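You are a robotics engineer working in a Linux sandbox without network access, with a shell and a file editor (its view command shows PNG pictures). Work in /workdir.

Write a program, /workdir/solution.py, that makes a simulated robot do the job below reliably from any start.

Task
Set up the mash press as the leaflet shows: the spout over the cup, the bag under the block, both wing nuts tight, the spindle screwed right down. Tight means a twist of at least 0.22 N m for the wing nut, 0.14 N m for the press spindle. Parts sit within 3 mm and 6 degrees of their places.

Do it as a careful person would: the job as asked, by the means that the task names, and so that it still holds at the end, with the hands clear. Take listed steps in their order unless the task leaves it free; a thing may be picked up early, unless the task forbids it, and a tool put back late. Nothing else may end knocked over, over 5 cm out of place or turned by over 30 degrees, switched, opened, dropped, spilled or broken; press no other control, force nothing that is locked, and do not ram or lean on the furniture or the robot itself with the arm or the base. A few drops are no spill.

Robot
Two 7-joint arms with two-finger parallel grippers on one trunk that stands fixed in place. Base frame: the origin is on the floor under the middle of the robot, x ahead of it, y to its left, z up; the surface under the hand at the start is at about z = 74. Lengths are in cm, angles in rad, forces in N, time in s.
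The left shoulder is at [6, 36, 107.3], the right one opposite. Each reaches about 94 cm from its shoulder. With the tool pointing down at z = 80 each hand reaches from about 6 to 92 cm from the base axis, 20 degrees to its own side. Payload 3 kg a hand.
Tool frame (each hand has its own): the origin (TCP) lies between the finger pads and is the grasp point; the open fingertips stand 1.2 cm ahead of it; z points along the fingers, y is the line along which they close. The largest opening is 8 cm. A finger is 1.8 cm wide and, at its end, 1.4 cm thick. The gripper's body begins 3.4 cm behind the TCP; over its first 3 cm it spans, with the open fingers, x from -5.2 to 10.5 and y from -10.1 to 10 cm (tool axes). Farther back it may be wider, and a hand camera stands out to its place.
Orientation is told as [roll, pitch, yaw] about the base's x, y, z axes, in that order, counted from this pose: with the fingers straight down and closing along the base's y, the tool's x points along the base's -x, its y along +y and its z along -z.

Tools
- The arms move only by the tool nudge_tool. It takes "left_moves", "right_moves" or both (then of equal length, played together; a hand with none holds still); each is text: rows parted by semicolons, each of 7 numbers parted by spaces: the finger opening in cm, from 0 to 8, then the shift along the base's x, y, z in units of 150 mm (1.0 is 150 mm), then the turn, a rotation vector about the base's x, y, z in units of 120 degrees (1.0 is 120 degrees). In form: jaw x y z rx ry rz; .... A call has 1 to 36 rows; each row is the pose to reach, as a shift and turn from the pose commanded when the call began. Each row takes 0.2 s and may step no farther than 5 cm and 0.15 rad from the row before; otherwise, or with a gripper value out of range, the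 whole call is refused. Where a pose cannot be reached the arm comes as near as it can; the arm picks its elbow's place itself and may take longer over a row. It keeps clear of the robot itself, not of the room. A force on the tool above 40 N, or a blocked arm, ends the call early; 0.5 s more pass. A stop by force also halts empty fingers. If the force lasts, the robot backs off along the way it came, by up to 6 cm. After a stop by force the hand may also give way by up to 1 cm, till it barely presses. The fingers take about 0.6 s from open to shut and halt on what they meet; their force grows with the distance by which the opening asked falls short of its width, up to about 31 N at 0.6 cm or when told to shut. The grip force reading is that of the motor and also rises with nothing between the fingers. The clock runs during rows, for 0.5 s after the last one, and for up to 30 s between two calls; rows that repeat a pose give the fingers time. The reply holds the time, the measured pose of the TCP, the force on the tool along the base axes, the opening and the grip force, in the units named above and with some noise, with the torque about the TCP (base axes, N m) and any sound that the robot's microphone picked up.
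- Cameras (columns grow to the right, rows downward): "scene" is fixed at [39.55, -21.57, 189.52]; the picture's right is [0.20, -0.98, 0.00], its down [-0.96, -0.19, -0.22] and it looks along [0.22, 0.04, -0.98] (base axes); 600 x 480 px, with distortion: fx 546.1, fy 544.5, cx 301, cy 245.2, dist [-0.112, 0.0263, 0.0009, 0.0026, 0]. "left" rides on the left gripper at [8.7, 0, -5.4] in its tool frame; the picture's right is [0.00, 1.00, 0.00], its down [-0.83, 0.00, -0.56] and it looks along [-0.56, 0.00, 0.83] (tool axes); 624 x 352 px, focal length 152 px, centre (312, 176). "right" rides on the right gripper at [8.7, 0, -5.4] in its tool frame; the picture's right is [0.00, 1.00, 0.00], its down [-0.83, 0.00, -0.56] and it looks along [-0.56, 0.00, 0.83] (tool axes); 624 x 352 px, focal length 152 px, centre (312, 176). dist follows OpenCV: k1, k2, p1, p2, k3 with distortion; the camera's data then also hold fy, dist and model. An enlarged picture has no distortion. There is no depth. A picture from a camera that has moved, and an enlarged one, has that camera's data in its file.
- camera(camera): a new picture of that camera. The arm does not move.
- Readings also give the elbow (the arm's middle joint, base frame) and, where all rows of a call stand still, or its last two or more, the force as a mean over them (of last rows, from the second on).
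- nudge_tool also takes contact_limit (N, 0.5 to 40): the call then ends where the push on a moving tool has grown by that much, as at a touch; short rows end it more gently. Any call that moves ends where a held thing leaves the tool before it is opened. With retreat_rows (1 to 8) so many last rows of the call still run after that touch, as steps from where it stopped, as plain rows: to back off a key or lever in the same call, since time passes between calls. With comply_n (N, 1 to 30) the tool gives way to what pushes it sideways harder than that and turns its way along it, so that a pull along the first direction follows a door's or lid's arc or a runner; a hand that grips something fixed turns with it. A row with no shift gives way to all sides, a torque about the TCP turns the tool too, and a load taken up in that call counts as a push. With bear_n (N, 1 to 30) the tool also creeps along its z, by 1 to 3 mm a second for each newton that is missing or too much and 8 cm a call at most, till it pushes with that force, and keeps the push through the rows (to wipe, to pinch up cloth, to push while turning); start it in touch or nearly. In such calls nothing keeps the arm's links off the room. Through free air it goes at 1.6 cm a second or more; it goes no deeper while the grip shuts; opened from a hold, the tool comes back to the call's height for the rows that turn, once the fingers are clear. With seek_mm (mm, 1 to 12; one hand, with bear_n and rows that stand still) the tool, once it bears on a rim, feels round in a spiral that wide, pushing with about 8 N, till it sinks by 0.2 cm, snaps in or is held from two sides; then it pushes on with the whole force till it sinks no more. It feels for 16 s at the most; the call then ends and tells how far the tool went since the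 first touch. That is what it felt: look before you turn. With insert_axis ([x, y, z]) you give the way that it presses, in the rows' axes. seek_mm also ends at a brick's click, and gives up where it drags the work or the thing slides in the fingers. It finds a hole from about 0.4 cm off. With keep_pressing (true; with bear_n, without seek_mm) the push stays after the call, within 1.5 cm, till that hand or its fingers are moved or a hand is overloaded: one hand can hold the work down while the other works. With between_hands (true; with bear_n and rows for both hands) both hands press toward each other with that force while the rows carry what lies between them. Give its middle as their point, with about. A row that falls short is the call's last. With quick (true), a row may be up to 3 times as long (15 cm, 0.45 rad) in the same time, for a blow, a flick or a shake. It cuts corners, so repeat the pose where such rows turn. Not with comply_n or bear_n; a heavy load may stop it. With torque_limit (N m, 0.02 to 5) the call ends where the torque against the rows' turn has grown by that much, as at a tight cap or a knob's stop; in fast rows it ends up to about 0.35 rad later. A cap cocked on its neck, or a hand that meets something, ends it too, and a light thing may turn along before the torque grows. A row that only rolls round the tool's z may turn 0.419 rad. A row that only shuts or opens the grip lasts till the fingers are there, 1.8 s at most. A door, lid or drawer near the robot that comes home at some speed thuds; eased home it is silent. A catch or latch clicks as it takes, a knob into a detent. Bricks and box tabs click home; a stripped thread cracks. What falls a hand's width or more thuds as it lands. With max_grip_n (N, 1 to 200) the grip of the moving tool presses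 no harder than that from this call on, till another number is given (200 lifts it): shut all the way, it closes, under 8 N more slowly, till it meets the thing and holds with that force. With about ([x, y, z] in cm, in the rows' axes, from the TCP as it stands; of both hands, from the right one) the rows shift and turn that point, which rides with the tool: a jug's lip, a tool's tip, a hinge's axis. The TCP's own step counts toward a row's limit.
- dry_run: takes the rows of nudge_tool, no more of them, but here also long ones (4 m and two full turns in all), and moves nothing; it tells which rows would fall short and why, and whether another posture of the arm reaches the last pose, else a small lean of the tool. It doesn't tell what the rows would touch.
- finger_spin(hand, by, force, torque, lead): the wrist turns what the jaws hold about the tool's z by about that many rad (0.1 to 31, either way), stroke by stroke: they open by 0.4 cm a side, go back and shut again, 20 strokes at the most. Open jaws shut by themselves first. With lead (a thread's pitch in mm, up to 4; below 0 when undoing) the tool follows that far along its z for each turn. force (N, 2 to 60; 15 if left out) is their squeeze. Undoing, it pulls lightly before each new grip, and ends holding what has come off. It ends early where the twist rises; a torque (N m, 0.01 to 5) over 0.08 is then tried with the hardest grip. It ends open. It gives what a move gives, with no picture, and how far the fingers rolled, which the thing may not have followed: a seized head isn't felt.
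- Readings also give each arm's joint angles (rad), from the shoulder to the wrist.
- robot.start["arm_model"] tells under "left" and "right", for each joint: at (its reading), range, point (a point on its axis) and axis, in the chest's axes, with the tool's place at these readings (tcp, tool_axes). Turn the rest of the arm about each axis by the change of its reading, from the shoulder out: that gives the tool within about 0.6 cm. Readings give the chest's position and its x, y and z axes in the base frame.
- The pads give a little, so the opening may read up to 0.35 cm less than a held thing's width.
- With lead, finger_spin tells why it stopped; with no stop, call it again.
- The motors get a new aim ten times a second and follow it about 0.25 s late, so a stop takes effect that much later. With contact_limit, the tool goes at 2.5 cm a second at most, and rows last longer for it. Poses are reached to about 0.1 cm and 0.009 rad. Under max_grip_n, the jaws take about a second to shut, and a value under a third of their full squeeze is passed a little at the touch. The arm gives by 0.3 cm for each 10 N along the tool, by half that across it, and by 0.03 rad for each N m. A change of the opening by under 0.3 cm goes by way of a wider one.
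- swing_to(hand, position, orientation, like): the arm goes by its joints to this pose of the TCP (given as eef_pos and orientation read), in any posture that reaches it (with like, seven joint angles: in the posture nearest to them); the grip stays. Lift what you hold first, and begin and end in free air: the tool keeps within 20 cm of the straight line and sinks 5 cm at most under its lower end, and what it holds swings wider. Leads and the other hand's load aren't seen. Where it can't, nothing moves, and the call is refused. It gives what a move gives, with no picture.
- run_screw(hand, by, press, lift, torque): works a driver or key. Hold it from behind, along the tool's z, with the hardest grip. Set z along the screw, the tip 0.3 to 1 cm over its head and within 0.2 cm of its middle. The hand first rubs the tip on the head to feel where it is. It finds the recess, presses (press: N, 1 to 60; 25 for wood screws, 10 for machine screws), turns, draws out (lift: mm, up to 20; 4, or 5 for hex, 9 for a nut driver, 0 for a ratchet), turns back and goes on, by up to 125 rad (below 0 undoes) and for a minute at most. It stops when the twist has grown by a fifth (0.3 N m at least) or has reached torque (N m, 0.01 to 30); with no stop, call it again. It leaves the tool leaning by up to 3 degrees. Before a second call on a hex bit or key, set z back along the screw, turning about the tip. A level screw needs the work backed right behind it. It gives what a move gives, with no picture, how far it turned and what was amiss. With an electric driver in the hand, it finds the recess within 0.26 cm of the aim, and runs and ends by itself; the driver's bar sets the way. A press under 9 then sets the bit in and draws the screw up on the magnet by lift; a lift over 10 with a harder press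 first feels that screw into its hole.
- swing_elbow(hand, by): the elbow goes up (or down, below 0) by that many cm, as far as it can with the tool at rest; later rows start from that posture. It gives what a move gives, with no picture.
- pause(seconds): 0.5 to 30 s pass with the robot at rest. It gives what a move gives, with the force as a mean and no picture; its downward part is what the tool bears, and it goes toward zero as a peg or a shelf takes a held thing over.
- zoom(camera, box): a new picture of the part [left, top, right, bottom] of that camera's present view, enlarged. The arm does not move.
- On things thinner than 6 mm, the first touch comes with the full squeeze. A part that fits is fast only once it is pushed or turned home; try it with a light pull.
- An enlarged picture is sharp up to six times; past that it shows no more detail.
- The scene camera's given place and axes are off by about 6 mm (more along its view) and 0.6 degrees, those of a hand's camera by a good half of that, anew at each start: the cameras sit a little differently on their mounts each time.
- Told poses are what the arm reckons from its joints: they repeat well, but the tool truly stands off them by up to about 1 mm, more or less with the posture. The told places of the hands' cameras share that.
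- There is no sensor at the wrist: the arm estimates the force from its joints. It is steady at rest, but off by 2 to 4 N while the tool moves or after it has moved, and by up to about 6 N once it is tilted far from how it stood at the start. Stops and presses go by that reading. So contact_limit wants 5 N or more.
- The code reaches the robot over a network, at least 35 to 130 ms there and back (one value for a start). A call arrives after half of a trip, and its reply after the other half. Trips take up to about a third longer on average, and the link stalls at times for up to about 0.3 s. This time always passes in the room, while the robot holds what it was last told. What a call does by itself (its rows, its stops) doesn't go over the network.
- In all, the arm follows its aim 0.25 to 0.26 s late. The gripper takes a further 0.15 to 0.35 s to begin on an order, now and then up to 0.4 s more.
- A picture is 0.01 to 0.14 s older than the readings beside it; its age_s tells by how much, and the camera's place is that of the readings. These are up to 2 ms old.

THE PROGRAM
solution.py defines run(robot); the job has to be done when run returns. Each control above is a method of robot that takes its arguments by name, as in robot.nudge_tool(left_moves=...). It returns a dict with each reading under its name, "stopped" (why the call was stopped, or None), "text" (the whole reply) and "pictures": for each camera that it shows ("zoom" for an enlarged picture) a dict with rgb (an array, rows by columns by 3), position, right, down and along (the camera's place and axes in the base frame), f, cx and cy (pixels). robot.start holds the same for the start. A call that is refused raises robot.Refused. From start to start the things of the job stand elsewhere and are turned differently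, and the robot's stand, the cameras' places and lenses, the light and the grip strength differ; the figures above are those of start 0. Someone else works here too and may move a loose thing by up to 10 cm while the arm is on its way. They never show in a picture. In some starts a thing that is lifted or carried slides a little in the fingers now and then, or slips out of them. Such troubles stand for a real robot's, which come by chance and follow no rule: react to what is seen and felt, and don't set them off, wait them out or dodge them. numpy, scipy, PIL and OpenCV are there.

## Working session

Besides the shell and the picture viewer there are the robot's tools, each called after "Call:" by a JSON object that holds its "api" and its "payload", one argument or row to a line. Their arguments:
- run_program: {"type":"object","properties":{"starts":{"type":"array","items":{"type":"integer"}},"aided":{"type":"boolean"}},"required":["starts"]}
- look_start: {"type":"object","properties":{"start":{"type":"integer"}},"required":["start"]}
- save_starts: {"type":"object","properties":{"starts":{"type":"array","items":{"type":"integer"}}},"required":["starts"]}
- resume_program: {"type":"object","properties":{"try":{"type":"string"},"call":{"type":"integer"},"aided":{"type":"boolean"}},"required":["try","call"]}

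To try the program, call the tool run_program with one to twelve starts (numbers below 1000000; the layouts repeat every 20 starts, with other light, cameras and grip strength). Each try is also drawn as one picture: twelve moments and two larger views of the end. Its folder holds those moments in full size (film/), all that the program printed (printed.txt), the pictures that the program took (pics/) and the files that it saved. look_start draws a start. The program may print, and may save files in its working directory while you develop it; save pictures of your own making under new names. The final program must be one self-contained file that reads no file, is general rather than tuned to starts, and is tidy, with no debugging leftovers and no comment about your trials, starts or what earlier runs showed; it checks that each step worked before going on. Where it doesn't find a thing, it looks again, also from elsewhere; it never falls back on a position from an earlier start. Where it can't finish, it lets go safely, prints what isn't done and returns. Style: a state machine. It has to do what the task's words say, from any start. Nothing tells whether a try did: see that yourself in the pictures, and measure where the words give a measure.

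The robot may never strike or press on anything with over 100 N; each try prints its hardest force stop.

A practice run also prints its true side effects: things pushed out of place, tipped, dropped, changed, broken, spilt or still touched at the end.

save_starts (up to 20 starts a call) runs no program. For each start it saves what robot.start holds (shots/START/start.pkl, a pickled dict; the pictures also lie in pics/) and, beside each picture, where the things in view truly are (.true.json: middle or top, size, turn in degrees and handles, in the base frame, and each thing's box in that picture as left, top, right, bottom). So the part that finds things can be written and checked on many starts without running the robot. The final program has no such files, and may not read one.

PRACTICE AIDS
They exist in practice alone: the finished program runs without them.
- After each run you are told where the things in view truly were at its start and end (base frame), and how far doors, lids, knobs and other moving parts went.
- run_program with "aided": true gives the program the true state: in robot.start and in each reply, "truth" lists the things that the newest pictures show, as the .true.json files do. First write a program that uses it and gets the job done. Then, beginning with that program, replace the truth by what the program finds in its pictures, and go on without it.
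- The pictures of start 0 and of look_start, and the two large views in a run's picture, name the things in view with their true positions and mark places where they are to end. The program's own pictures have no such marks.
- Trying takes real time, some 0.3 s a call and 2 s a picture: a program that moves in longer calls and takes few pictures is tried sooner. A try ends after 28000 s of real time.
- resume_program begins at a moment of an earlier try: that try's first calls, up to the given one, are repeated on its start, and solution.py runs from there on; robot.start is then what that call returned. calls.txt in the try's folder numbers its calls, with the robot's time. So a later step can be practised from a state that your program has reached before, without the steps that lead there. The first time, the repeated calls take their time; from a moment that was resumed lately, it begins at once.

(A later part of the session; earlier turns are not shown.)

```bash
cd /workdir && cat src/25_things.py
```

```text
# -------------------------------------------------------------------------------------- things
# Each thing has its origin at the middle of its foot and stands as it does in the finished
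# press, whose cup lies towards -x and whose posts stand along y.

BED = 4.5
SHOULDER = 16.0
STUD_TIP = 19.55
POST = 7.8
RING = -10.0

PRESS = [
    box((-6.4, 6.4), (-10.0, 10.0), (0.6, BED), "walnut"),
    box((-6.4, 6.4), (-12.1, 12.1), (0.0, 0.6), "walnut"),
    box((-13.5, -6.4), (-3.9, 3.9), (0.0, 0.6), "walnut"),
    Tube(2.7, (0.6, 1.1), None, pose(RING), wall=0.45),
    *[Tube(0.35, (BED, 5.2), None, pose(x, y)) for x, y in product((-4.2, 4.2), repeat=2)],
    *[Tube(0.8, (BED, SHOULDER), None, pose(y=y)) for y in (-POST, POST)],
    *[Tube(0.4, (SHOULDER, STUD_TIP), None, pose(y=y)) for y in (-POST, POST)],
]
CUP = [Tube((2.1, 2.4), (0.0, 3.6), "blue", wall=0.2), Tube(2.0, (0.0, 0.25), "blue")]
PAN = [
    Tube(5.5, (0.0, 1.75), "white", wall=0.36),
    Tube(5.55, (1.75, 2.0), "navy", wall=0.46),
    Tube(5.2, (0.0, 0.3), "white"),
    Tube(2.89, (0.3, 1.0), "white"),
    Tube(0.55, (5.4, 8.9), "white", pose(z=0.83, turn=(0, -PI / 2, 0))),
]
BARREL = [Tube(3.5, (0.0, 6.6), "steel", wall=0.3)]
BAG = [Tube((2.35, 2.85), (0.0, 0.9), "cream"), Tube(2.85, (0.9, 3.9), "cream"),
       Tube((2.85, 2.55), (3.9, 5.1), "cream")]
BLOCK = [Tube(3.1, (0.0, 2.2), "pine"), Tube(1.4, (2.2, 3.6), "brass")]
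BEAM = [
    box((-1.8, 1.8), (-9.8, 9.8), (0.0, 2.0), "pine"),
    Tube(1.5, (2.0, 2.8), "brass", wall=0.8),
    *[Tube(0.45, (2.0, 2.01), None, pose(y=y)) for y in (-POST, POST)],
]
WING = [(0.75, 0.2), (1.35, 0.45), (2.1, 1.7), (1.95, 2.35), (1.35, 2.35), (0.75, 1.2)]
NUT = [
    Tube(0.95, (0.0, 1.2), "brass", wall=0.5),
    *[Prism(WING, (-0.18, 0.18), "brass", yawed(yaw) @ pose(turn=(PI / 2, 0, 0))) for yaw in (0, PI)],
]
SPINDLE = [Tube(0.5, (0.1, 3.2), "steel"), Tube(0.58, (3.2, 8.42), "steel"),
           Tube(2.37, (8.42, 9.98), "red")]

LEAFLET = [Prism([(0.0, 0.0), (15.2, 0.0), (15.2, 26.4)], (-21.0, 21.0), "paper",
                 pose(turn=(PI / 2, 0, 0)))]
HOLDER = [box((-3.5, 3.5), (-3.5, 3.5), (0.0, 3.6), "pine")]
STONES = [[Tube(5.2, (0.0, 2.6), colour, wall=2.2), Tube(1.1, (0.0, 5.0))]
          for colour in ("chalk", "clay")]


def gripper(opening):
    """The hand in its tool frame: two fingers of three pieces each, then its body and camera."""
    finger = (0.0, 1.4, (-0.5, 1.2)), (0.2, 2.1, (-1.6, -0.5)), (0.8, 2.6, (-3.4, -1.6))
    return [
        *[box((-0.9, 0.9), sorted(side * (opening / 2 + y) for y in (inner, outer)), zs)
          for side, (inner, outer, zs) in product((-1, 1), finger)],
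        box((-2.2, 2.2), (-10.2, 10.2), (-6.0, -3.4)),
        box((-3.2, 3.2), (-10.2, 10.2), (-10.4, -6.0)),
        box((-5.2, -2.9), (-1.6, 1.6), (-8.2, -3.8)),
        box((3.2, 9.0), (-1.3, 1.3), (-10.4, -7.0)),
        box((7.0, 10.9), (-1.3, 1.3), (-8.1, -4.5)),
    ]


@dataclass(eq=False)
class Hold:
    """A way to grip a thing: the pads close along the x of this frame, at its origin."""
    frame: np.ndarray
    width: float
    opening: float
    force: float = 200.0
    seats: bool = True          # whether the thing can go to its seat in this hold
    skews: tuple = (0.0,)       # turns of the fingers that the thing follows as they shut
    back: float = 0.0           # how far the pads stay short of the origin
    floor: float = 0.0          # the height above the table that the fingertips stay over
    level: bool = False         # whether the pads close level although the frame slopes
    risk: float = 0.0

    def __post_init__(self):
        self.gripper = gripper(self.opening)


def all_round(height, *figures, **options):
    return [Hold(yawed(yaw, z=height), *figures, **options) for yaw in np.arange(12) * PI / 12]


def end_to_end(height, length, y=0.0, **options):
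    """A hold that closes along the thing's z, for when it lies on its side."""
    return Hold(pose(y=y, z=height, turn=(0, PI / 2, 0)), length, min(length + 2.2, 8.0),
                seats=False, risk=0.4, **options)


# How far a thing may shift along and turn about x, y and z while its outline is fitted.
FIXED = (0.0, 0.0, 0.0, 0.0, 0.0, 0.0)
SLIDING = (3.0, 3.0, 0.0, 0.0, 0.0, 0.0)
ON_TABLE = (3.0, 3.0, 0.0, 0.0, 0.0, 1.0)
IN_FINGERS = (0.3, 0.1, 0.3, 0.05, 0.15, 0.05)
IN_SEAT = (0.5, 0.5, 0.5, 0.05, 0.05, 0.3)
LOOSE = (1.0, 1.0, 1.0, 0.3, 0.3, 0.3)


@dataclass
class Accent:
    """A thin line on a thing that tells apart poses in which its body looks much the same."""
    points: np.ndarray
    tone: int                   # the one in which it exceeds what is beside it
    width: float
    alike: np.ndarray


SPOUT = Accent(np.outer(spaced(6.0, 8.6, 0.2), (-1, 0, 0)) + 0.9 * UP, 2, 0.3,
               np.array([yawed(yaw) for yaw in centred(-PI, PI, 0.015)]))
STRING = Accent(Tube.circle(2.85, 3.9, 0.5)[0], 0, 0.15, np.array([
    turned_about(2.55 * UP, tilt * np.array([np.cos(way), np.sin(way), 0.0]))
    for tilt in centred(0, PI, 0.07) for way in centred(0, 2 * PI, 0.07 / np.sin(tilt))]))


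@dataclass
class Kind:
    """A kind of thing: its shape, what it is found by and how it is held."""
    pieces: list
    mark: object                # a piece whose colour stands out
    period: float = 0.0         # the turn about its z within which it is looked for; 0 if round
    holds: list = ()
    tints: tuple = ()           # all the colours by which it differs from the table
    accent: Accent = None
    rest: np.ndarray = field(default_factory=pose)      # how it lies on the table

    def __post_init__(self):
        self.size = max(2 * piece.half.max() for piece in self.pieces)
        self.skin, self.colours = skin(self.pieces, min(self.size / 9, 1.2))
        self.cloud = np.concatenate([skin(self.pieces, 0.6)[0],
                                     outline(placed(self.pieces), np.full(3, 99.0), 0.4)[0]])
        self.marked = [self.mark, *(piece for piece in self.pieces if piece.colour == self.mark.colour)]
        step = max(self.size / 14, 0.25)
        runs = map(spaced, self.skin.min(axis=0) - 1, self.skin.max(axis=0) + 1, [step] * 3)
        around = np.array(list(product(*runs)))
        gaps = distance(placed(self.marked), around)
        self.halo = around[(gaps > 0.35) & (gaps < 0.35 + step)]
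        self.halo_and_skin = np.vstack([self.halo, self.skin])

    def period_at(self, place):
        return self.period if abs(place[2, 2]) > 0.995 else 2 * PI

    def yaws(self, place):
        """The turns about the vertical to try for a thing that is tilted like this place."""
        period = self.period_at(place)
        return centred(-period / 2, period / 2, min(0.2, 1.2 / self.size)) if period else [0.0]

    def tipped(self, place):
        """By how much it is tilted from the way in which it rests."""
        return tilt_of(place) - tilt_of(self.rest)

    def rests(self, place):
        return abs(self.tipped(place)) < 0.13 and abs(place[2, 3] - TABLE - self.rest[2, 3]) < 0.45

    def settled(self, place):
        """A measured pose with a round thing's x made level, and made to rest if it all but does."""
        if not self.period:
            place = place @ yawed(np.arctan2(-place[2, 0], place[2, 1]))
        return yawed(yaw_of(place), *place[:2, 3], TABLE) @ self.rest if self.rests(place) else place


KINDS = {
    "press": Kind(PRESS, box((-6.4, 6.4), (-10.0, 10.0), (BED - 0.6, BED), "walnut"), 2 * PI),
    "leaflet": Kind(LEAFLET, box((0.0, 0.9), (-21.0, 21.0), (0.0, 0.6), "paper"), 0.4),
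    "new stone": Kind(STONES[0], STONES[0][0]),
    "old stone": Kind(STONES[1], STONES[1][0]),
    "holder": Kind(HOLDER, HOLDER[0], PI / 2),
    "cup": Kind(CUP, Tube(2.2, (2.0, 3.6), "blue"), 0, [
        *all_round(2.7, 4.64, 6.4, 12),
        *all_round(1.5, 4.45, 6.4, 12, seats=False, risk=0.1),
        end_to_end(1.8, 3.6, force=12, back=1.8)], ("blue",)),
    "pan": Kind(PAN, PAN[1], 2 * PI, [
        Hold(yawed(yaw) @ pose(-5.32, z=1.8), 0.38, 1.5, risk=0.15 * abs(yaw))
        for yaw in spaced(-PI, PI, PI / 9)[1:] if abs(yaw) > 0.1], ("bright", "cream", "navy"), SPOUT),
    "barrel": Kind(BARREL, Tube(3.0, (6.0, 6.6), "dark"), 0, [
        *all_round(5.6, 7.0, 8.0),
        *all_round(3.8, 7.0, 8.0, seats=False, back=0.6, risk=0.1),
        end_to_end(3.3, 6.6, back=3.0)], ("dim", "dark")),
    "bag": Kind(BAG, Tube(2.7, (4.0, 5.2), "cream"), 0, [
        *all_round(4.4, 5.6, 7.6, 6),
        *all_round(3.0, 5.6, 7.6, 6, seats=False, back=0.3, risk=0.1),
        end_to_end(2.55, 5.1, force=6, back=1.0)], ("cream",), STRING),
    "block": Kind(BLOCK, Tube(3.1, (1.6, 2.2), "pine"), 0, [
        *all_round(3.65, 2.73, 4.5, floor=2.2),
        *all_round(1.4, 6.15, 7.6, seats=False, back=0.4),
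        end_to_end(1.8, 3.6, back=0.8)], ("pine", "brass")),
    "beam": Kind(BEAM, BEAM[0], PI, [
        Hold(pose(z=1.6), 3.57, 5.4),
        *[Hold(pose(y=y, z=1.6), 3.57, 5.4, seats=False, risk=0.1 * abs(y) - 0.3)
          for y in (-8.8, -6.0, -3.5, 3.5, 6.0, 8.8)],
        *[end_to_end(1.0, 2.0, y, back=0.6) for y in (-6.0, -3.0, 3.0, 6.0)]], ("pine", "brass")),
    "nut": Kind(NUT, Tube(0.95, (0.6, 1.4), "brass"), PI, [
        Hold(yawed(PI / 2, z=1.5), 1.8, 3.8),
        *[Hold(yawed(PI / 2 + yaw, z=1.5), 1.8, 4.4, seats=False) for yaw in (-0.4, 0.4)],
        Hold(pose(z=1.9), 4.1, 5.8, seats=False, skews=(0.0, -0.15, 0.15), floor=-0.12, level=True),
        end_to_end(0.8, 1.5)], ("brass",)),
    "spindle": Kind(SPINDLE, SPINDLE[2], 0, [
        Hold(pose(z=9.2), 4.55, 6.8),
        *[Hold(yawed(spin, z=9.2), 4.55, 6.4, seats=False, skews=(0.0, -0.2, 0.2), risk=0.3)
          for spin in (-0.3, 0.3)],
        *[Hold(yawed(spin, z=z), 1.25, 3.2, seats=False, skews=(0.0, -0.3, 0.3, -0.55, 0.55))
          for z, spin in product((2.2, 4.2, 6.2), (0.0, -0.3, 0.3))],
        *[end_to_end(9.2, 1.56, skews=(0.0, -0.3, 0.3), back=back) for back in (2.0, 2.4)]],
        ("red",), rest=pose(z=0.63, turn=(np.radians(80), 0, 0))),
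}
```

```bash
cd /workdir && cat src/20_shapes.py src/30_view.py
```

```text
# -------------------------------------------------------------------------------------- shapes

SKIN = 0.004


class Prism:
    """A convex polygon, its corners counter-clockwise, drawn out along the z of its frame."""

    def __init__(self, corners, zs, colour=None, frame=np.eye(4)):
        corners = np.array(corners, float)
        middle = (corners.min(axis=0) + corners.max(axis=0)) / 2
        self.frame = frame @ pose(*middle, np.mean(zs))
        self.corners = corners - middle
        self.half = np.r_[self.corners.max(axis=0), np.ptp(zs) / 2]
        self.sides = np.roll(corners, -1, axis=0) - corners
        outward = unit(self.sides)[:, ::-1] * (1, -1)
        self.normals = np.vstack([np.c_[outward, np.zeros(len(corners))], UP, -UP])
        self.offsets = np.r_[(outward * self.corners).sum(axis=1), self.half[2], self.half[2]]
        self.colour = colour

    def distance(self, points):
        return (self.normals @ points.T - self.offsets[:, None]).max(axis=0)

    def blocks(self, starts, ways):
        """Which of the stretches from starts to starts + ways pass through it."""
        rates = self.normals @ ways.T + 1e-9
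        shares = (self.offsets[:, None] - SKIN - self.normals @ starts.T) / rates
        return (np.where(rates < 0, shares, 0).max(axis=0).clip(min=0)
                < np.where(rates > 0, shares, 1).min(axis=0).clip(max=1))

    def outline(self, eye, step):
        """Points on the edges, and the directions in which the edges run."""
        rise = 2 * self.half[2] * UP
        for corner, side in zip(self.corners, self.sides):
            low, side = np.r_[corner, -self.half[2]], np.r_[side, 0.0]
            for start, way in ((low, side), (low + rise, side), (low, rise)):
                shares = centred(0, 1, step / np.linalg.norm(way))
                yield start + shares[:, None] * way, np.tile(way, (len(shares), 1))

    def skin(self, step):
        xs, ys, zs = (centred(-half, half, step) for half in self.half)
        ends = np.array(list(product(xs, ys, (-self.half[2], self.half[2]))))
        yield ends[self.distance(ends) < SKIN]
        for corner, side in zip(self.corners, self.sides):
            shares = centred(0, 1, step / np.linalg.norm(side))
            yield np.array([[*(corner + share * side), z] for share, z in product(shares, zs)])


def box(xs, ys, zs, colour=None):
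    (x0, x1), (y0, y1) = xs, ys
    return Prism([(x0, y0), (x1, y0), (x1, y1), (x0, y1)], zs, colour)


class Tube:
    """A cylinder or cone along the z of its frame; hollow if it has a wall."""

    def __init__(self, radii, zs, colour=None, frame=np.eye(4), wall=None):
        self.frame = frame @ pose(z=np.mean(zs))
        self.radii = np.resize(radii, 2).astype(float)
        self.half = np.array([self.radii.max(), self.radii.max(), np.ptp(zs) / 2])
        self.slope = (self.radii[1] - self.radii[0]) / np.ptp(zs)
        self.colour, self.wall = colour, wall

    def radius(self, z):
        return np.interp(z, (-self.half[2], self.half[2]), self.radii)

    def distance(self, points):
        radial = np.hypot(points[:, 0], points[:, 1]) - self.radius(points[:, 2])
        if self.wall:
            radial = np.abs(radial + self.wall / 2) - self.wall / 2
        return np.maximum(radial, np.abs(points[:, 2]) - self.half[2])

    def passage(self, starts, ways, inset):
        """Where the stretches enter and leave the endless cone, taken thinner by inset."""
        radius = self.radii.mean() - inset + self.slope * starts[:, 2]
        growth = self.slope * ways[:, 2]
        a = np.maximum(ways[:, 0] ** 2 + ways[:, 1] ** 2 - growth ** 2, 1e-6)
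        b = starts[:, 0] * ways[:, 0] + starts[:, 1] * ways[:, 1] - radius * growth
        c = starts[:, 0] ** 2 + starts[:, 1] ** 2 - radius ** 2
        root = np.sqrt(np.maximum(b * b - a * c, 0))
        return (-b - root) / a, (-b + root) / a

    def blocks(self, starts, ways):
        rates = ways[:, 2] + 1e-9
        middle, spread = -starts[:, 2] / rates, (self.half[2] - SKIN) / np.abs(rates)
        enter, leave = self.passage(starts, ways, SKIN)
        first = np.maximum(middle - spread, enter).clip(min=0)
        last = np.minimum(middle + spread, leave).clip(max=1)
        if not self.wall:
            return first < last
        enter, leave = self.passage(starts, ways, self.wall - SKIN)
        return (first < last) & ((first < enter) | (last > leave))

    @staticmethod
    def circle(radius, z, step):
        angles = centred(0, 2 * PI, min(step / radius, 0.7))
        cos, sin = np.cos(angles), np.sin(angles)
        return np.c_[radius * cos, radius * sin, z + 0 * cos], np.c_[-sin, cos, 0 * cos]

    def outline(self, eye, step):
        low, high = -self.half[2], self.half[2]
        for z, inset in product((low, high), {0, self.wall or 0}):
            yield self.circle(self.radius(z) - inset, z, step)
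        cosine = (self.radii.mean() + self.slope * eye[2]) / np.hypot(*eye[:2])
        if abs(cosine) < 1:
            zs = centred(low, high, step)
            for angle in np.arctan2(eye[1], eye[0]) + np.arccos(cosine) * np.array([-1, 1]):
                out = np.array([np.cos(angle), np.sin(angle), 0.0])
                yield (self.radius(zs)[:, None] * out + zs[:, None] * UP,
                       np.tile(self.slope * out + UP, (len(zs), 1)))

    def skin(self, step):
        low, high = -self.half[2], self.half[2]
        for z, inset in product(centred(low, high, step), {0, self.wall or 0}):
            yield self.circle(self.radius(z) - inset, z, step)[0]
        for z in (low, high):
            for inset in centred(0, self.wall or self.radius(z), step):
                yield self.circle(self.radius(z) - inset, z, step)[0]


def placed(pieces, place=np.eye(4)):
    """Solids: pieces with the frames that they have where their thing stands."""
    return [(piece, place @ piece.frame) for piece in pieces]


def distance(solids, points):
    """Signed distance of the points from the nearest solid; a little short off its corners."""
    flat = points.reshape(-1, 3)
    nearest = np.full(len(flat), 99.0)
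    for piece, frame in solids:
        nearest = np.minimum(nearest, piece.distance((flat - frame[:3, 3]) @ frame[:3, :3]))
    return nearest.reshape(points.shape[:-1])


def near_line(solids, points, eye):
    """Those of the solids that may lie between the points and the eye."""
    middle = points.mean(axis=0)
    centres = np.array([frame[:3, 3] for _, frame in solids]) - eye
    sizes = np.linalg.norm([piece.half for piece, _ in solids], axis=1)
    shares = (centres @ (middle - eye) / np.sum((middle - eye) ** 2)).clip(0, 1)
    gaps = np.linalg.norm(centres - shares[:, None] * (middle - eye), axis=1) - sizes
    return [solids[k] for k in np.flatnonzero(gaps < np.linalg.norm(points - middle, axis=1).max())]


def hidden(solids, points, eye):
    """Which points the solids hide from the eye."""
    blocked = np.zeros(len(points), bool)
    if len(points) and solids:
        for piece, frame in near_line(solids, points, eye):
            starts = (points - frame[:3, 3]) @ frame[:3, :3]
            blocked |= piece.blocks(starts, (eye - points) @ frame[:3, :3])
    return blocked


def outline(solids, eye, step):
    """Points on the edges and contours of the solids, and the directions in which these run."""
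    points, ways = [], []
    for piece, frame in solids:
        for run, along in piece.outline((eye - frame[:3, 3]) @ frame[:3, :3], step):
            points.append(carry(frame, run))
            ways.append(unit(along) @ frame[:3, :3].T)
    return np.concatenate(points), np.concatenate(ways)


def skin(pieces, step):
    """Points on a thing's surface, with the colour of each."""
    runs = [(carry(piece.frame, run), piece.colour) for piece in pieces for run in piece.skin(step)]
    points = np.concatenate([run for run, _ in runs])
    colours = np.concatenate([[colour] * len(run) for run, colour in runs])
    outer = distance(placed(pieces), points) > -SKIN
    return points[outer], colours[outer]


# -------------------------------------------------------------------------------------- vision

# Redness, yellowness and lightness against the table's grey: usual values and their spread.
COLOURS = {
    "blue": ((-0.65, -0.40, -0.5), (0.30, 0.16, 0.9)),
    "navy": ((-0.05, -0.22, -0.2), (0.07, 0.09, 0.6)),
    "red": ((0.90, 0.03, -0.5), (0.28, 0.12, 0.9)),
    "brass": ((0.26, 0.90, -0.3), (0.12, 0.30, 0.9)),
    "pine": ((0.20, 0.33, -0.1), (0.06, 0.09, 0.7)),
    "walnut": ((0.30, 0.17, -0.5), (0.10, 0.08, 0.6)),
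    "cream": ((0.05, 0.14, 0.1), (0.04, 0.045, 0.45)),
    "white": ((0.01, 0.02, 0.35), (0.05, 0.06, 0.35)),
    "steel": ((0.00, -0.01, -0.5), (0.05, 0.06, 0.6)),
    "dark": ((0.00, -0.01, -1.3), (0.07, 0.07, 0.45)),
    "dim": ((0.00, 0.00, -0.75), (0.05, 0.06, 0.35)),
    "bright": ((0.02, 0.04, 0.45), (0.05, 0.08, 0.13)),
    "paper": ((0.01, 0.005, 0.42), (0.04, 0.04, 0.14)),
    "chalk": ((0.04, 0.075, 0.38), (0.035, 0.04, 0.17)),
    "clay": ((0.20, 0.18, -0.1), (0.05, 0.05, 0.5)),
}


def sample(image, pixels):
    """Values of an image between its pixels; 0 outside."""
    flat = pixels.reshape(-1, 2).astype(np.float32).clip(-1e4, 1e4)
    padded = np.resize(flat, (len(flat) // 1024 + 1, 1024, 2))
    values = cv2.remap(image, padded, None, cv2.INTER_LINEAR).reshape(-1, *image.shape[2:])
    return values[:len(flat)].reshape(*pixels.shape[:-1], *image.shape[2:])


class View:
    """One picture of a hand camera."""

    def __init__(self, picture, hand):
        self.hand, self.tool = hand, hand.tool
        self.fingers = placed(gripper(hand.width)[:7], self.tool)
        self.rgb = picture["rgb"]
        self.focal = picture["f"]
        self.centre = np.array([picture["cx"], picture["cy"]]) - 0.5
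        axes = np.array([picture[name] for name in ("right", "down", "along")]).T
        self.told = pose(*picture["position"], Rotation.from_matrix(axes).as_rotvec())

    @property
    def camera(self):
        return self.told @ self.hand.mount

    def project(self, points, camera=None):
        camera = self.camera if camera is None else camera
        local = (points - camera[:3, 3]) @ camera[:3, :3]
        return self.centre + self.focal * local[..., :2] / np.maximum(local[..., 2:], 0.01)

    def scale(self, point):
        """Pixels for each cm at that point."""
        return self.focal / max((point - self.camera[:3, 3]) @ self.camera[:3, 2], 1.0)

    def frames(self, points):
        pixels = self.project(points)
        return np.all((pixels > 3) & (pixels < np.array(self.rgb.shape[1::-1]) - 4), axis=-1)

    def sees(self, points, screens=()):
        inside = self.frames(points)
        inside[inside] = ~hidden([*screens, *self.fingers], points[inside], self.camera[:3, 3])
        return inside

    @lru_cache(12)
    def tones(self):
        logs = np.log(cv2.GaussianBlur(np.float32(self.rgb), (0, 0), 0.8) / self.hand.white + 0.05)
        tones = logs @ np.array([[1, 0, 1 / 3], [-1, 1, 1 / 3], [0, -1, 1 / 3]])
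        return np.float16(np.minimum(tones, (9.0, 9.0, 0.45)))

    @lru_cache(24)
    def likeness(self, colour):
        """How well each pixel fits the colour, from 0 to 1."""
        usual, spread = np.float32(COLOURS[colour])
        misfit = (((self.tones() - usual) / spread) ** 2).sum(axis=-1)
        return np.exp(-(misfit / 4) ** 2)

    @lru_cache(12)
    def tinted(self, colours):
        """How well each pixel fits any of the colours, with thin gaps closed."""
        best = np.max([self.likeness(colour) for colour in colours], axis=0)
        return cv2.morphologyEx(best, cv2.MORPH_CLOSE, np.ones((5, 5)))

    @lru_cache(20)
    def edges(self, blur):
        """The direction and the strength of the change at each pixel."""
        rgb = np.float32(self.rgb)
        level = cv2.GaussianBlur(rgb.mean(axis=2), (0, 0), 5 * blur) + 25
        slopes = np.gradient(cv2.GaussianBlur(rgb, (0, 0), blur * 0.9), axis=(0, 1))
        dy, dx = np.array(slopes) * (blur / level)[..., None]
        return np.dstack([(dx * dx - dy * dy).mean(2), (2 * dx * dy).mean(2)])

    def contrast(self, pixels, normals, blur):
        """How strongly the picture changes across, and not along, lines with these normals."""
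        tensor = sample(self.edges(round(blur * 2) / 2), pixels)
        x, y = normals[..., 0], normals[..., 1]
        return np.sqrt(np.maximum(tensor[..., 0] * (x * x - y * y) + tensor[..., 1] * 2 * x * y, 0))


def sureness(contrast):
    return contrast ** 2 / (contrast ** 2 + 0.025 ** 2)


class Trace:
    """The outline that a thing would have in a view, and the edges found near it."""

    def __init__(self, view, kind, place, screens):
        self.view = view
        solids = placed(kind.pieces, place)
        self.scale = view.scale((place @ kind.mark.frame)[:3, 3])
        self.blur = max(1.0, 0.035 * self.scale)
        points, ways = outline(solids, view.camera[:3, 3], kind.size / 28)
        seen = view.sees(points, [*solids, *screens])
        points, ways = points[seen], ways[seen]
        self.points = carry(inverse(place), points)
        self.pixels = view.project(points)
        self.normals = unit(view.project(points + 0.01 * ways) - self.pixels)[:, ::-1] * (1, -1)

    def agreement(self, shifts=np.zeros((1, 2)), blur=1.0):
        """The share of the outline that lies on edges, for each shift of it in the picture."""
        pixels = self.pixels + shifts[:, None]
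        return sureness(self.view.contrast(pixels, self.normals, blur * self.blur)).mean(axis=1)

    def slide(self, slack):
        """Shifts the whole outline by up to slack cm to where it fits best."""
        for blur in (2.0, 1.0):
            run = spaced(-slack * self.scale, slack * self.scale, blur * self.blur)
            shifts = np.array(list(product(run, run)))
            self.pixels = self.pixels + shifts[np.argmax(self.agreement(shifts, blur))]
            slack = 2.5 * self.blur / self.scale

    def snap(self, reach):
        """Moves each point to the clearest edge within reach cm across the outline."""
        reach = max(reach * self.scale, 1.8 * self.blur)
        run = spaced(-reach, reach, self.blur / 2)
        pixels = self.pixels[:, None] + run[:, None] * self.normals[:, None]
        profile = self.view.contrast(pixels, self.normals[:, None], self.blur)
        before, middle, after = profile[:, :-2], profile[:, 1:-1], profile[:, 2:]
        merit = np.where((middle >= before) & (middle > after), middle, 0)
        best = np.argmax(merit * np.exp(-(run[1:-1] / reach) ** 2), axis=1)[:, None]
        before, middle, after, merit = (np.take_along_axis(values, best, 1)[:, 0]
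                                        for values in (before, middle, after, merit))
        between = (after - before) / np.maximum(4 * middle - 2 * before - 2 * after, 1e-9)
        across = run[1:-1][best[:, 0]] + between.clip(-0.5, 0.5) * (run[1] - run[0])
        self.pixels = self.pixels + across[:, None] * self.normals
        self.weights = sureness(merit)

    def misfit(self, place, mount):
        pixels = self.view.project(carry(place, self.points), self.view.told @ mount)
        return ((pixels - self.pixels) * self.normals).sum(axis=1) / self.blur


def traces(views, kind, place, screens):
    found = [Trace(view, kind, place, screens) for view in views]
    return [trace for trace in found if len(trace.points) >= 12]


def refine(views, kind, start, screens=(), slack=0.5, play=ON_TABLE, frame=None, mount_of=None):
    """Fits a thing's outline to the pictures and returns its pose.

    play tells how far it may shift along and turn about the axes of frame. With mount_of, the
    seat of that hand's camera is fitted along with it.
    """
    frame = pose(*start[:3, 3]) if frame is None else frame
    spread = np.r_[play, np.array([0.4, 0.4, 0.4, 0.008, 0.008, 0.008]) * bool(mount_of)]
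    free = np.flatnonzero(spread)
    prior, values = 1 / spread[free] ** 2, np.zeros(12)
    if mount_of:
        values[6:] = *mount_of.mount[:3, 3], *cv2.Rodrigues(mount_of.mount[:3, :3])[0][:, 0]
    held = inverse(frame) @ start

    def place_at(values):
        return frame @ pose(*values[:3], values[3:6]) @ held

    def misfits(values):
        place, mount = place_at(values), pose(*values[6:9], values[9:])
        return np.concatenate([
            trace.misfit(place, mount if trace.view.hand is mount_of else trace.view.hand.mount)
            for trace in found])

    for reach in (0.3, 0.2, 0.1, 0.1):
        found = traces(views, kind, place_at(values), screens)
        if not found:
            break
        for trace in found:
            if slack:
                trace.slide(slack)
            trace.snap(reach)
        slack = 0
        trust = np.concatenate([trace.weights * 60 / (len(trace.points) + 40) for trace in found])
        misfit = rest = misfits(values)
        slopes = np.array([(misfits(values + 1e-5 * np.eye(12)[k]) - misfit) / 1e-5 for k in free])
        for softness in (3.0, 1.5, 0.7):
            weighted = slopes * trust / (1 + (rest / (softness + 3 * np.median(abs(rest)))) ** 2)
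            change = np.linalg.solve(weighted @ slopes.T + np.diag(prior),
                                     weighted @ misfit + prior * values[free])
            rest = misfit - change @ slopes
        values[free] -= change
        if mount_of:
            mount_of.mount = pose(*values[6:9], values[9:])
    return place_at(values)


def colour_match(views, kind, place, screens=()):
    """The share of a thing's visible surface that has its colours, each colour counting alike."""
    points = carry(place, kind.skin)
    solids = [*placed(kind.pieces, place), *screens]
    shares = {colour: [] for colour in kind.colours if colour}
    for view in views:
        seen, pixels = view.sees(points, solids), view.project(points)
        for colour, values in shares.items():
            values.extend(sample(view.likeness(colour), pixels[seen & (kind.colours == colour)]))
    return np.mean([np.mean(values) for values in shares.values() if values] or [0.0])


def spill(views, kind, place, screens):
    """How much of a thing's marking colour shows just outside its outline."""
    points, values = carry(place, kind.halo), [0.0]
    for view in views:
        eye = view.camera[:3, 3]
        beside = ~hidden(placed(kind.marked, place), eye + 4 * (points - eye), eye)
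        pixels = view.project(points[beside & view.sees(points, screens)])
        values.extend(sample(view.likeness(kind.mark.colour), pixels))
    return np.mean(values)


def edge_match(views, kind, place, screens, slack=0.0):
    """The share of a thing's outline that lies on edges, if it may be off by slack cm."""
    shares, counts = [0.0], [1]
    for trace in traces(views, kind, place, screens):
        run = np.unique(np.linspace(-slack, slack, 5)) * trace.scale
        shares.append(trace.agreement(np.array(list(product(run, run)))).max())
        counts.append(len(trace.points))
    return np.average(shares, weights=counts)


def belief(views, kind, place, screens=()):
    """How well a thing at this place explains the pictures, from 0 to 1."""
    scene = views, kind, place, screens
    return np.sqrt(edge_match(*scene) * colour_match(*scene)) * (1 - spill(*scene))


def likeliest(views, kind, places, screens, slack):
    """The one of these rough places that suits the pictures best."""
    return max(places, key=lambda place: edge_match(views, kind, place, screens, slack)
               * (colour_match(views, kind, place, screens) + 0.3))


def by_accent(views, kind, place, screens):
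    """Of the poses that look like this one, that in which the thing's accent shows best."""
    accent = kind.accent
    points, total = carry_each(place @ accent.alike, accent.points), 0.0
    for view in views:
        tone, width = np.float32(view.tones()[..., accent.tone]), accent.width * view.scale(place[:3, 3])
        ridges = cv2.GaussianBlur(tone, (0, 0), width) - cv2.GaussianBlur(tone, (0, 0), 3 * width)
        total += np.tanh(sample(ridges, view.project(points)) / 0.08) * view.sees(points, screens)
    return place @ accent.alike[np.argmax(np.sum(total, axis=1))] if views else place


def confirmed(views, kind, place, screens):
    """The belief in a fitted pose, and that pose, put right by the thing's accent if it has one."""
    if kind.accent:
        turned = by_accent(views, kind, place, screens)
        if abs(tilt_of(turned) - tilt_of(place)) > 0.5:
            return 0.0, place
        place = refine(views, kind, turned, screens, 0.0) if kind.period else place
    return belief(views, kind, place, screens), place


CELL = 0.4
GRID = np.stack(np.meshgrid(np.arange(28, 102, CELL), np.arange(-104, 44, CELL), indexing="ij"), -1)


def from_above(views, colour, height, screens=()):
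    """For each view: how the colour lies in the plane at that height; NaN where it is unseen."""
    points = np.dstack([GRID, np.full(GRID.shape[:2], TABLE + height)]).reshape(-1, 3)
    maps = []
    for view in views:
        values = sample(view.likeness(colour), view.project(points))
        maps.append(np.where(view.sees(points), values, np.nan).reshape(GRID.shape[:2]))
    taken = distance(screens, points).reshape(GRID.shape[:2]) < 0.3
    return np.where(taken, np.nan, maps)


def guesses(views, kind, screens):
    """Lists of poses, one for each spot where the kind's mark shows on the table."""
    x, y, height = (kind.rest @ kind.mark.frame)[:3, 3]
    maps = from_above(views, kind.mark.colour, height, screens)
    shown = (np.nansum(maps, axis=0) + 0.03) / (np.isfinite(maps).sum(axis=0) + 0.3)
    count = int(np.linalg.norm(kind.mark.half) / CELL) + 5
    run = np.arange(-count, count + 1) * CELL
    patch = np.stack(np.meshgrid(run, run, [height], indexing="ij"), -1)[:, :, 0]
    places, merits = [yawed(yaw) @ pose(-x, -y) @ kind.rest for yaw in kind.yaws(kind.rest)], []
    for place in places:
        gap = distance(placed([kind.mark], place), patch)
        inside, around = gap < 0.1, (gap < 1.7) & (distance(placed(kind.marked, place), patch) > 0.7)
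        kernel = inside / inside.sum() - 0.7 * around / around.sum()
        merits.append(cv2.filter2D(shown, -1, kernel, borderType=cv2.BORDER_CONSTANT))
    merits = np.array(merits)
    best = merits.max(axis=0)
    peaks = (best == ndimage.maximum_filter(best, 9)) & (best > max(0.08, 0.3 * best.max()))
    lists = []
    for i, j in sorted(np.argwhere(peaks), key=lambda cell: -best[tuple(cell)]):
        taken = [solid for earlier in lists for solid in placed([kind.mark], earlier[0])]
        if len(lists) < 8 and distance(taken, np.r_[GRID[i, j], TABLE + height]) > 1.5:
            lists.append([pose(*GRID[i, j], TABLE) @ places[k] for k in np.argsort(-merits[:, i, j])
                          if merits[k, i, j] > 0.8 * best[i, j]])
    return lists


def nearest_views(views, spot, screens, count):
    return sorted((view for view in views if view.sees(spot[None], screens)[0]),
                  key=lambda view: -view.scale(spot))[:count]


def search(views, kind, screens=()):
    """Where such a thing may rest on the table, as (belief, pose) pairs."""
    for places in guesses(views, kind, screens):
        near = nearest_views(views, (places[0] @ kind.mark.frame)[:3, 3], screens, 4)
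        if colour_match(near, kind, places[0], screens) < 0.15:
            continue
        for slack in (0.45, 0.0):
            place = likeliest(near[:3], kind, places, (), slack)
            place = refine(near, kind, place, screens, slack * (1 + 0.1 * kind.size))
            shift = pose(*(place @ kind.mark.frame)[:2, 3] - (places[0] @ kind.mark.frame)[:2, 3])
            places = [place] + [shift @ other for other in places]
        yield confirmed(near, kind, place, screens)


def filling(views, kind, points, screens):
    """How surely the points are filled with the kind's tints, by those views that can tell."""
    values = np.array([sample(view.tinted(kind.tints), view.project(points)) for view in views])
    framed = np.array([view.frames(points) for view in views])
    likely = (values > 0.3).sum(axis=0) >= np.maximum(0.4 * framed.sum(axis=0), 2)
    points, values = points[likely], values[:, likely]
    twins = [solid for solid in screens if solid[0].colour in (*kind.tints, *kind.colours, "paper")
             and solid[0].colour]
    for view, row in zip(views, values):
        eye = view.camera[:3, 3]
        row[~view.sees(points, screens) | hidden(twins, eye + 4 * (points - eye), eye)] = 2.0
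    lowest_three = np.sort(np.vstack([values, np.full(len(points), 2.0)]), axis=0)[:3]
    filled = np.zeros(len(likely), np.float32)
    filled[likely] = np.where(lowest_three > 1, 0.2, lowest_three).mean(axis=0) ** 2
    return filled


def lumps(views, kind, screens):
    """The middles of the largest lumps of the kind's tints that no known thing explains."""
    layers = [np.dstack([GRID[::2, ::2], np.full(GRID[::2, ::2].shape[:2], z)])
              for z in TABLE + np.arange(0.8, 22, 2 * CELL)]
    filled = np.array([filling(views, kind, layer.reshape(-1, 3), screens) for layer in layers])
    filled = filled.reshape(-1, *layers[0].shape[:2])
    labels, count = ndimage.label(filled > max(0.25, 0.45 * filled.max()), np.ones((3, 3, 3)))
    masses = ndimage.sum(filled ** 2, labels, range(1, count + 1))
    return [np.average(np.array(layers)[labels == k + 1], axis=0, weights=filled[labels == k + 1])
            for k in np.argsort(-masses)[:3]]


def climbs(views, kind, middle, screens):
    """Poses near the middle in which the thing fills out a lump, found by climbing from all round."""
    body = kind.skin if "red" not in kind.tints else kind.skin[kind.colours == "red"]
    centre, faces = body.mean(axis=0), ConvexHull(body).equations
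    shell = body + 0.8 * faces[np.argmax(body @ faces[:, :3].T + faces[:, 3], axis=1), :3]
    shell = shell[(shell @ faces[:, :3].T + faces[:, 3]).max(axis=1) > 0.5]
    run = np.arange(-3 - 0.7 * kind.size, 3 + 0.7 * kind.size, CELL)
    cube = middle + np.stack(np.meshgrid(run, run, run, indexing="ij"), -1).reshape(-1, 3)
    taken = (distance(screens, cube) < -0.2) | (cube[:, 2] < TABLE - 0.2)
    filled = np.zeros(len(cube))
    filled[~taken] = filling(views, kind, cube[~taken], screens)
    filled, taken = (np.float32(values).reshape(3 * [len(run)]) for values in (filled, taken))

    def mean_at(volume, places, points):
        cells = (carry_each(places, points[::len(points) // 120 + 1]) - middle - run[0]) / CELL
        return ndimage.map_coordinates(volume, cells.transpose(2, 0, 1), order=1).mean(axis=1)

    chance = np.random.default_rng(0)
    places, merits = np.array(400 * [pose(*middle - centre)]), np.full(400, -9.0)
    for stride in [9.0, *np.geomspace(1.0, 0.1, 50)]:
        moves = np.array(400 * [np.eye(4)])
        moves[:, :3, :3] = Rotation.from_rotvec(chance.normal(0, 0.3 * stride, (400, 3))).as_matrix()
        moves[:, :3, 3] = chance.normal(0, 0.6 * min(stride, 1.0), (400, 3))
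        tried = places @ pose(*centre) @ moves @ pose(*-centre)
        gains = (mean_at(filled, tried, body) - 0.7 * mean_at(filled, tried, shell)
                 - 2 * mean_at(taken, tried, kind.skin))
        places[gains > merits], merits = tried[gains > merits], np.maximum(gains, merits)
    distinct = []
    for place in places[np.argsort(-merits)]:
        points = carry(place, kind.skin)
        if len(distinct) < 10 and all(distance(placed(kind.pieces, other), points).max() > 0.5
                                      for other in distinct):
            distinct.append(place)
    return distinct


def hunt(views, kind, screens=()):
    """Where such a thing may lie in any way, also on other things, as (belief, pose) pairs."""
    for middle in lumps(views, kind, screens):
        near = nearest_views(views, middle, (), 5)
        for place in climbs(near, kind, middle, screens) if len(near) > 1 else ():
            for slack in (0.5, 0.0):
                place = by_accent(near, kind, place, screens) if kind.accent else place
                place = refine(near, kind, place, screens, slack, LOOSE,
                               pose(*carry(place, kind.skin).mean(axis=0)))
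            yield belief(near, kind, place, screens), place


def table_grey(views):
    """The colour in which a hand's camera shows the table."""
    points = np.array(list(product(range(40, 82), range(-50, 20), [TABLE])))
    return np.median(np.concatenate(
        [sample(view.rgb, view.project(points[view.sees(points)])) for view in views]), axis=0)
```

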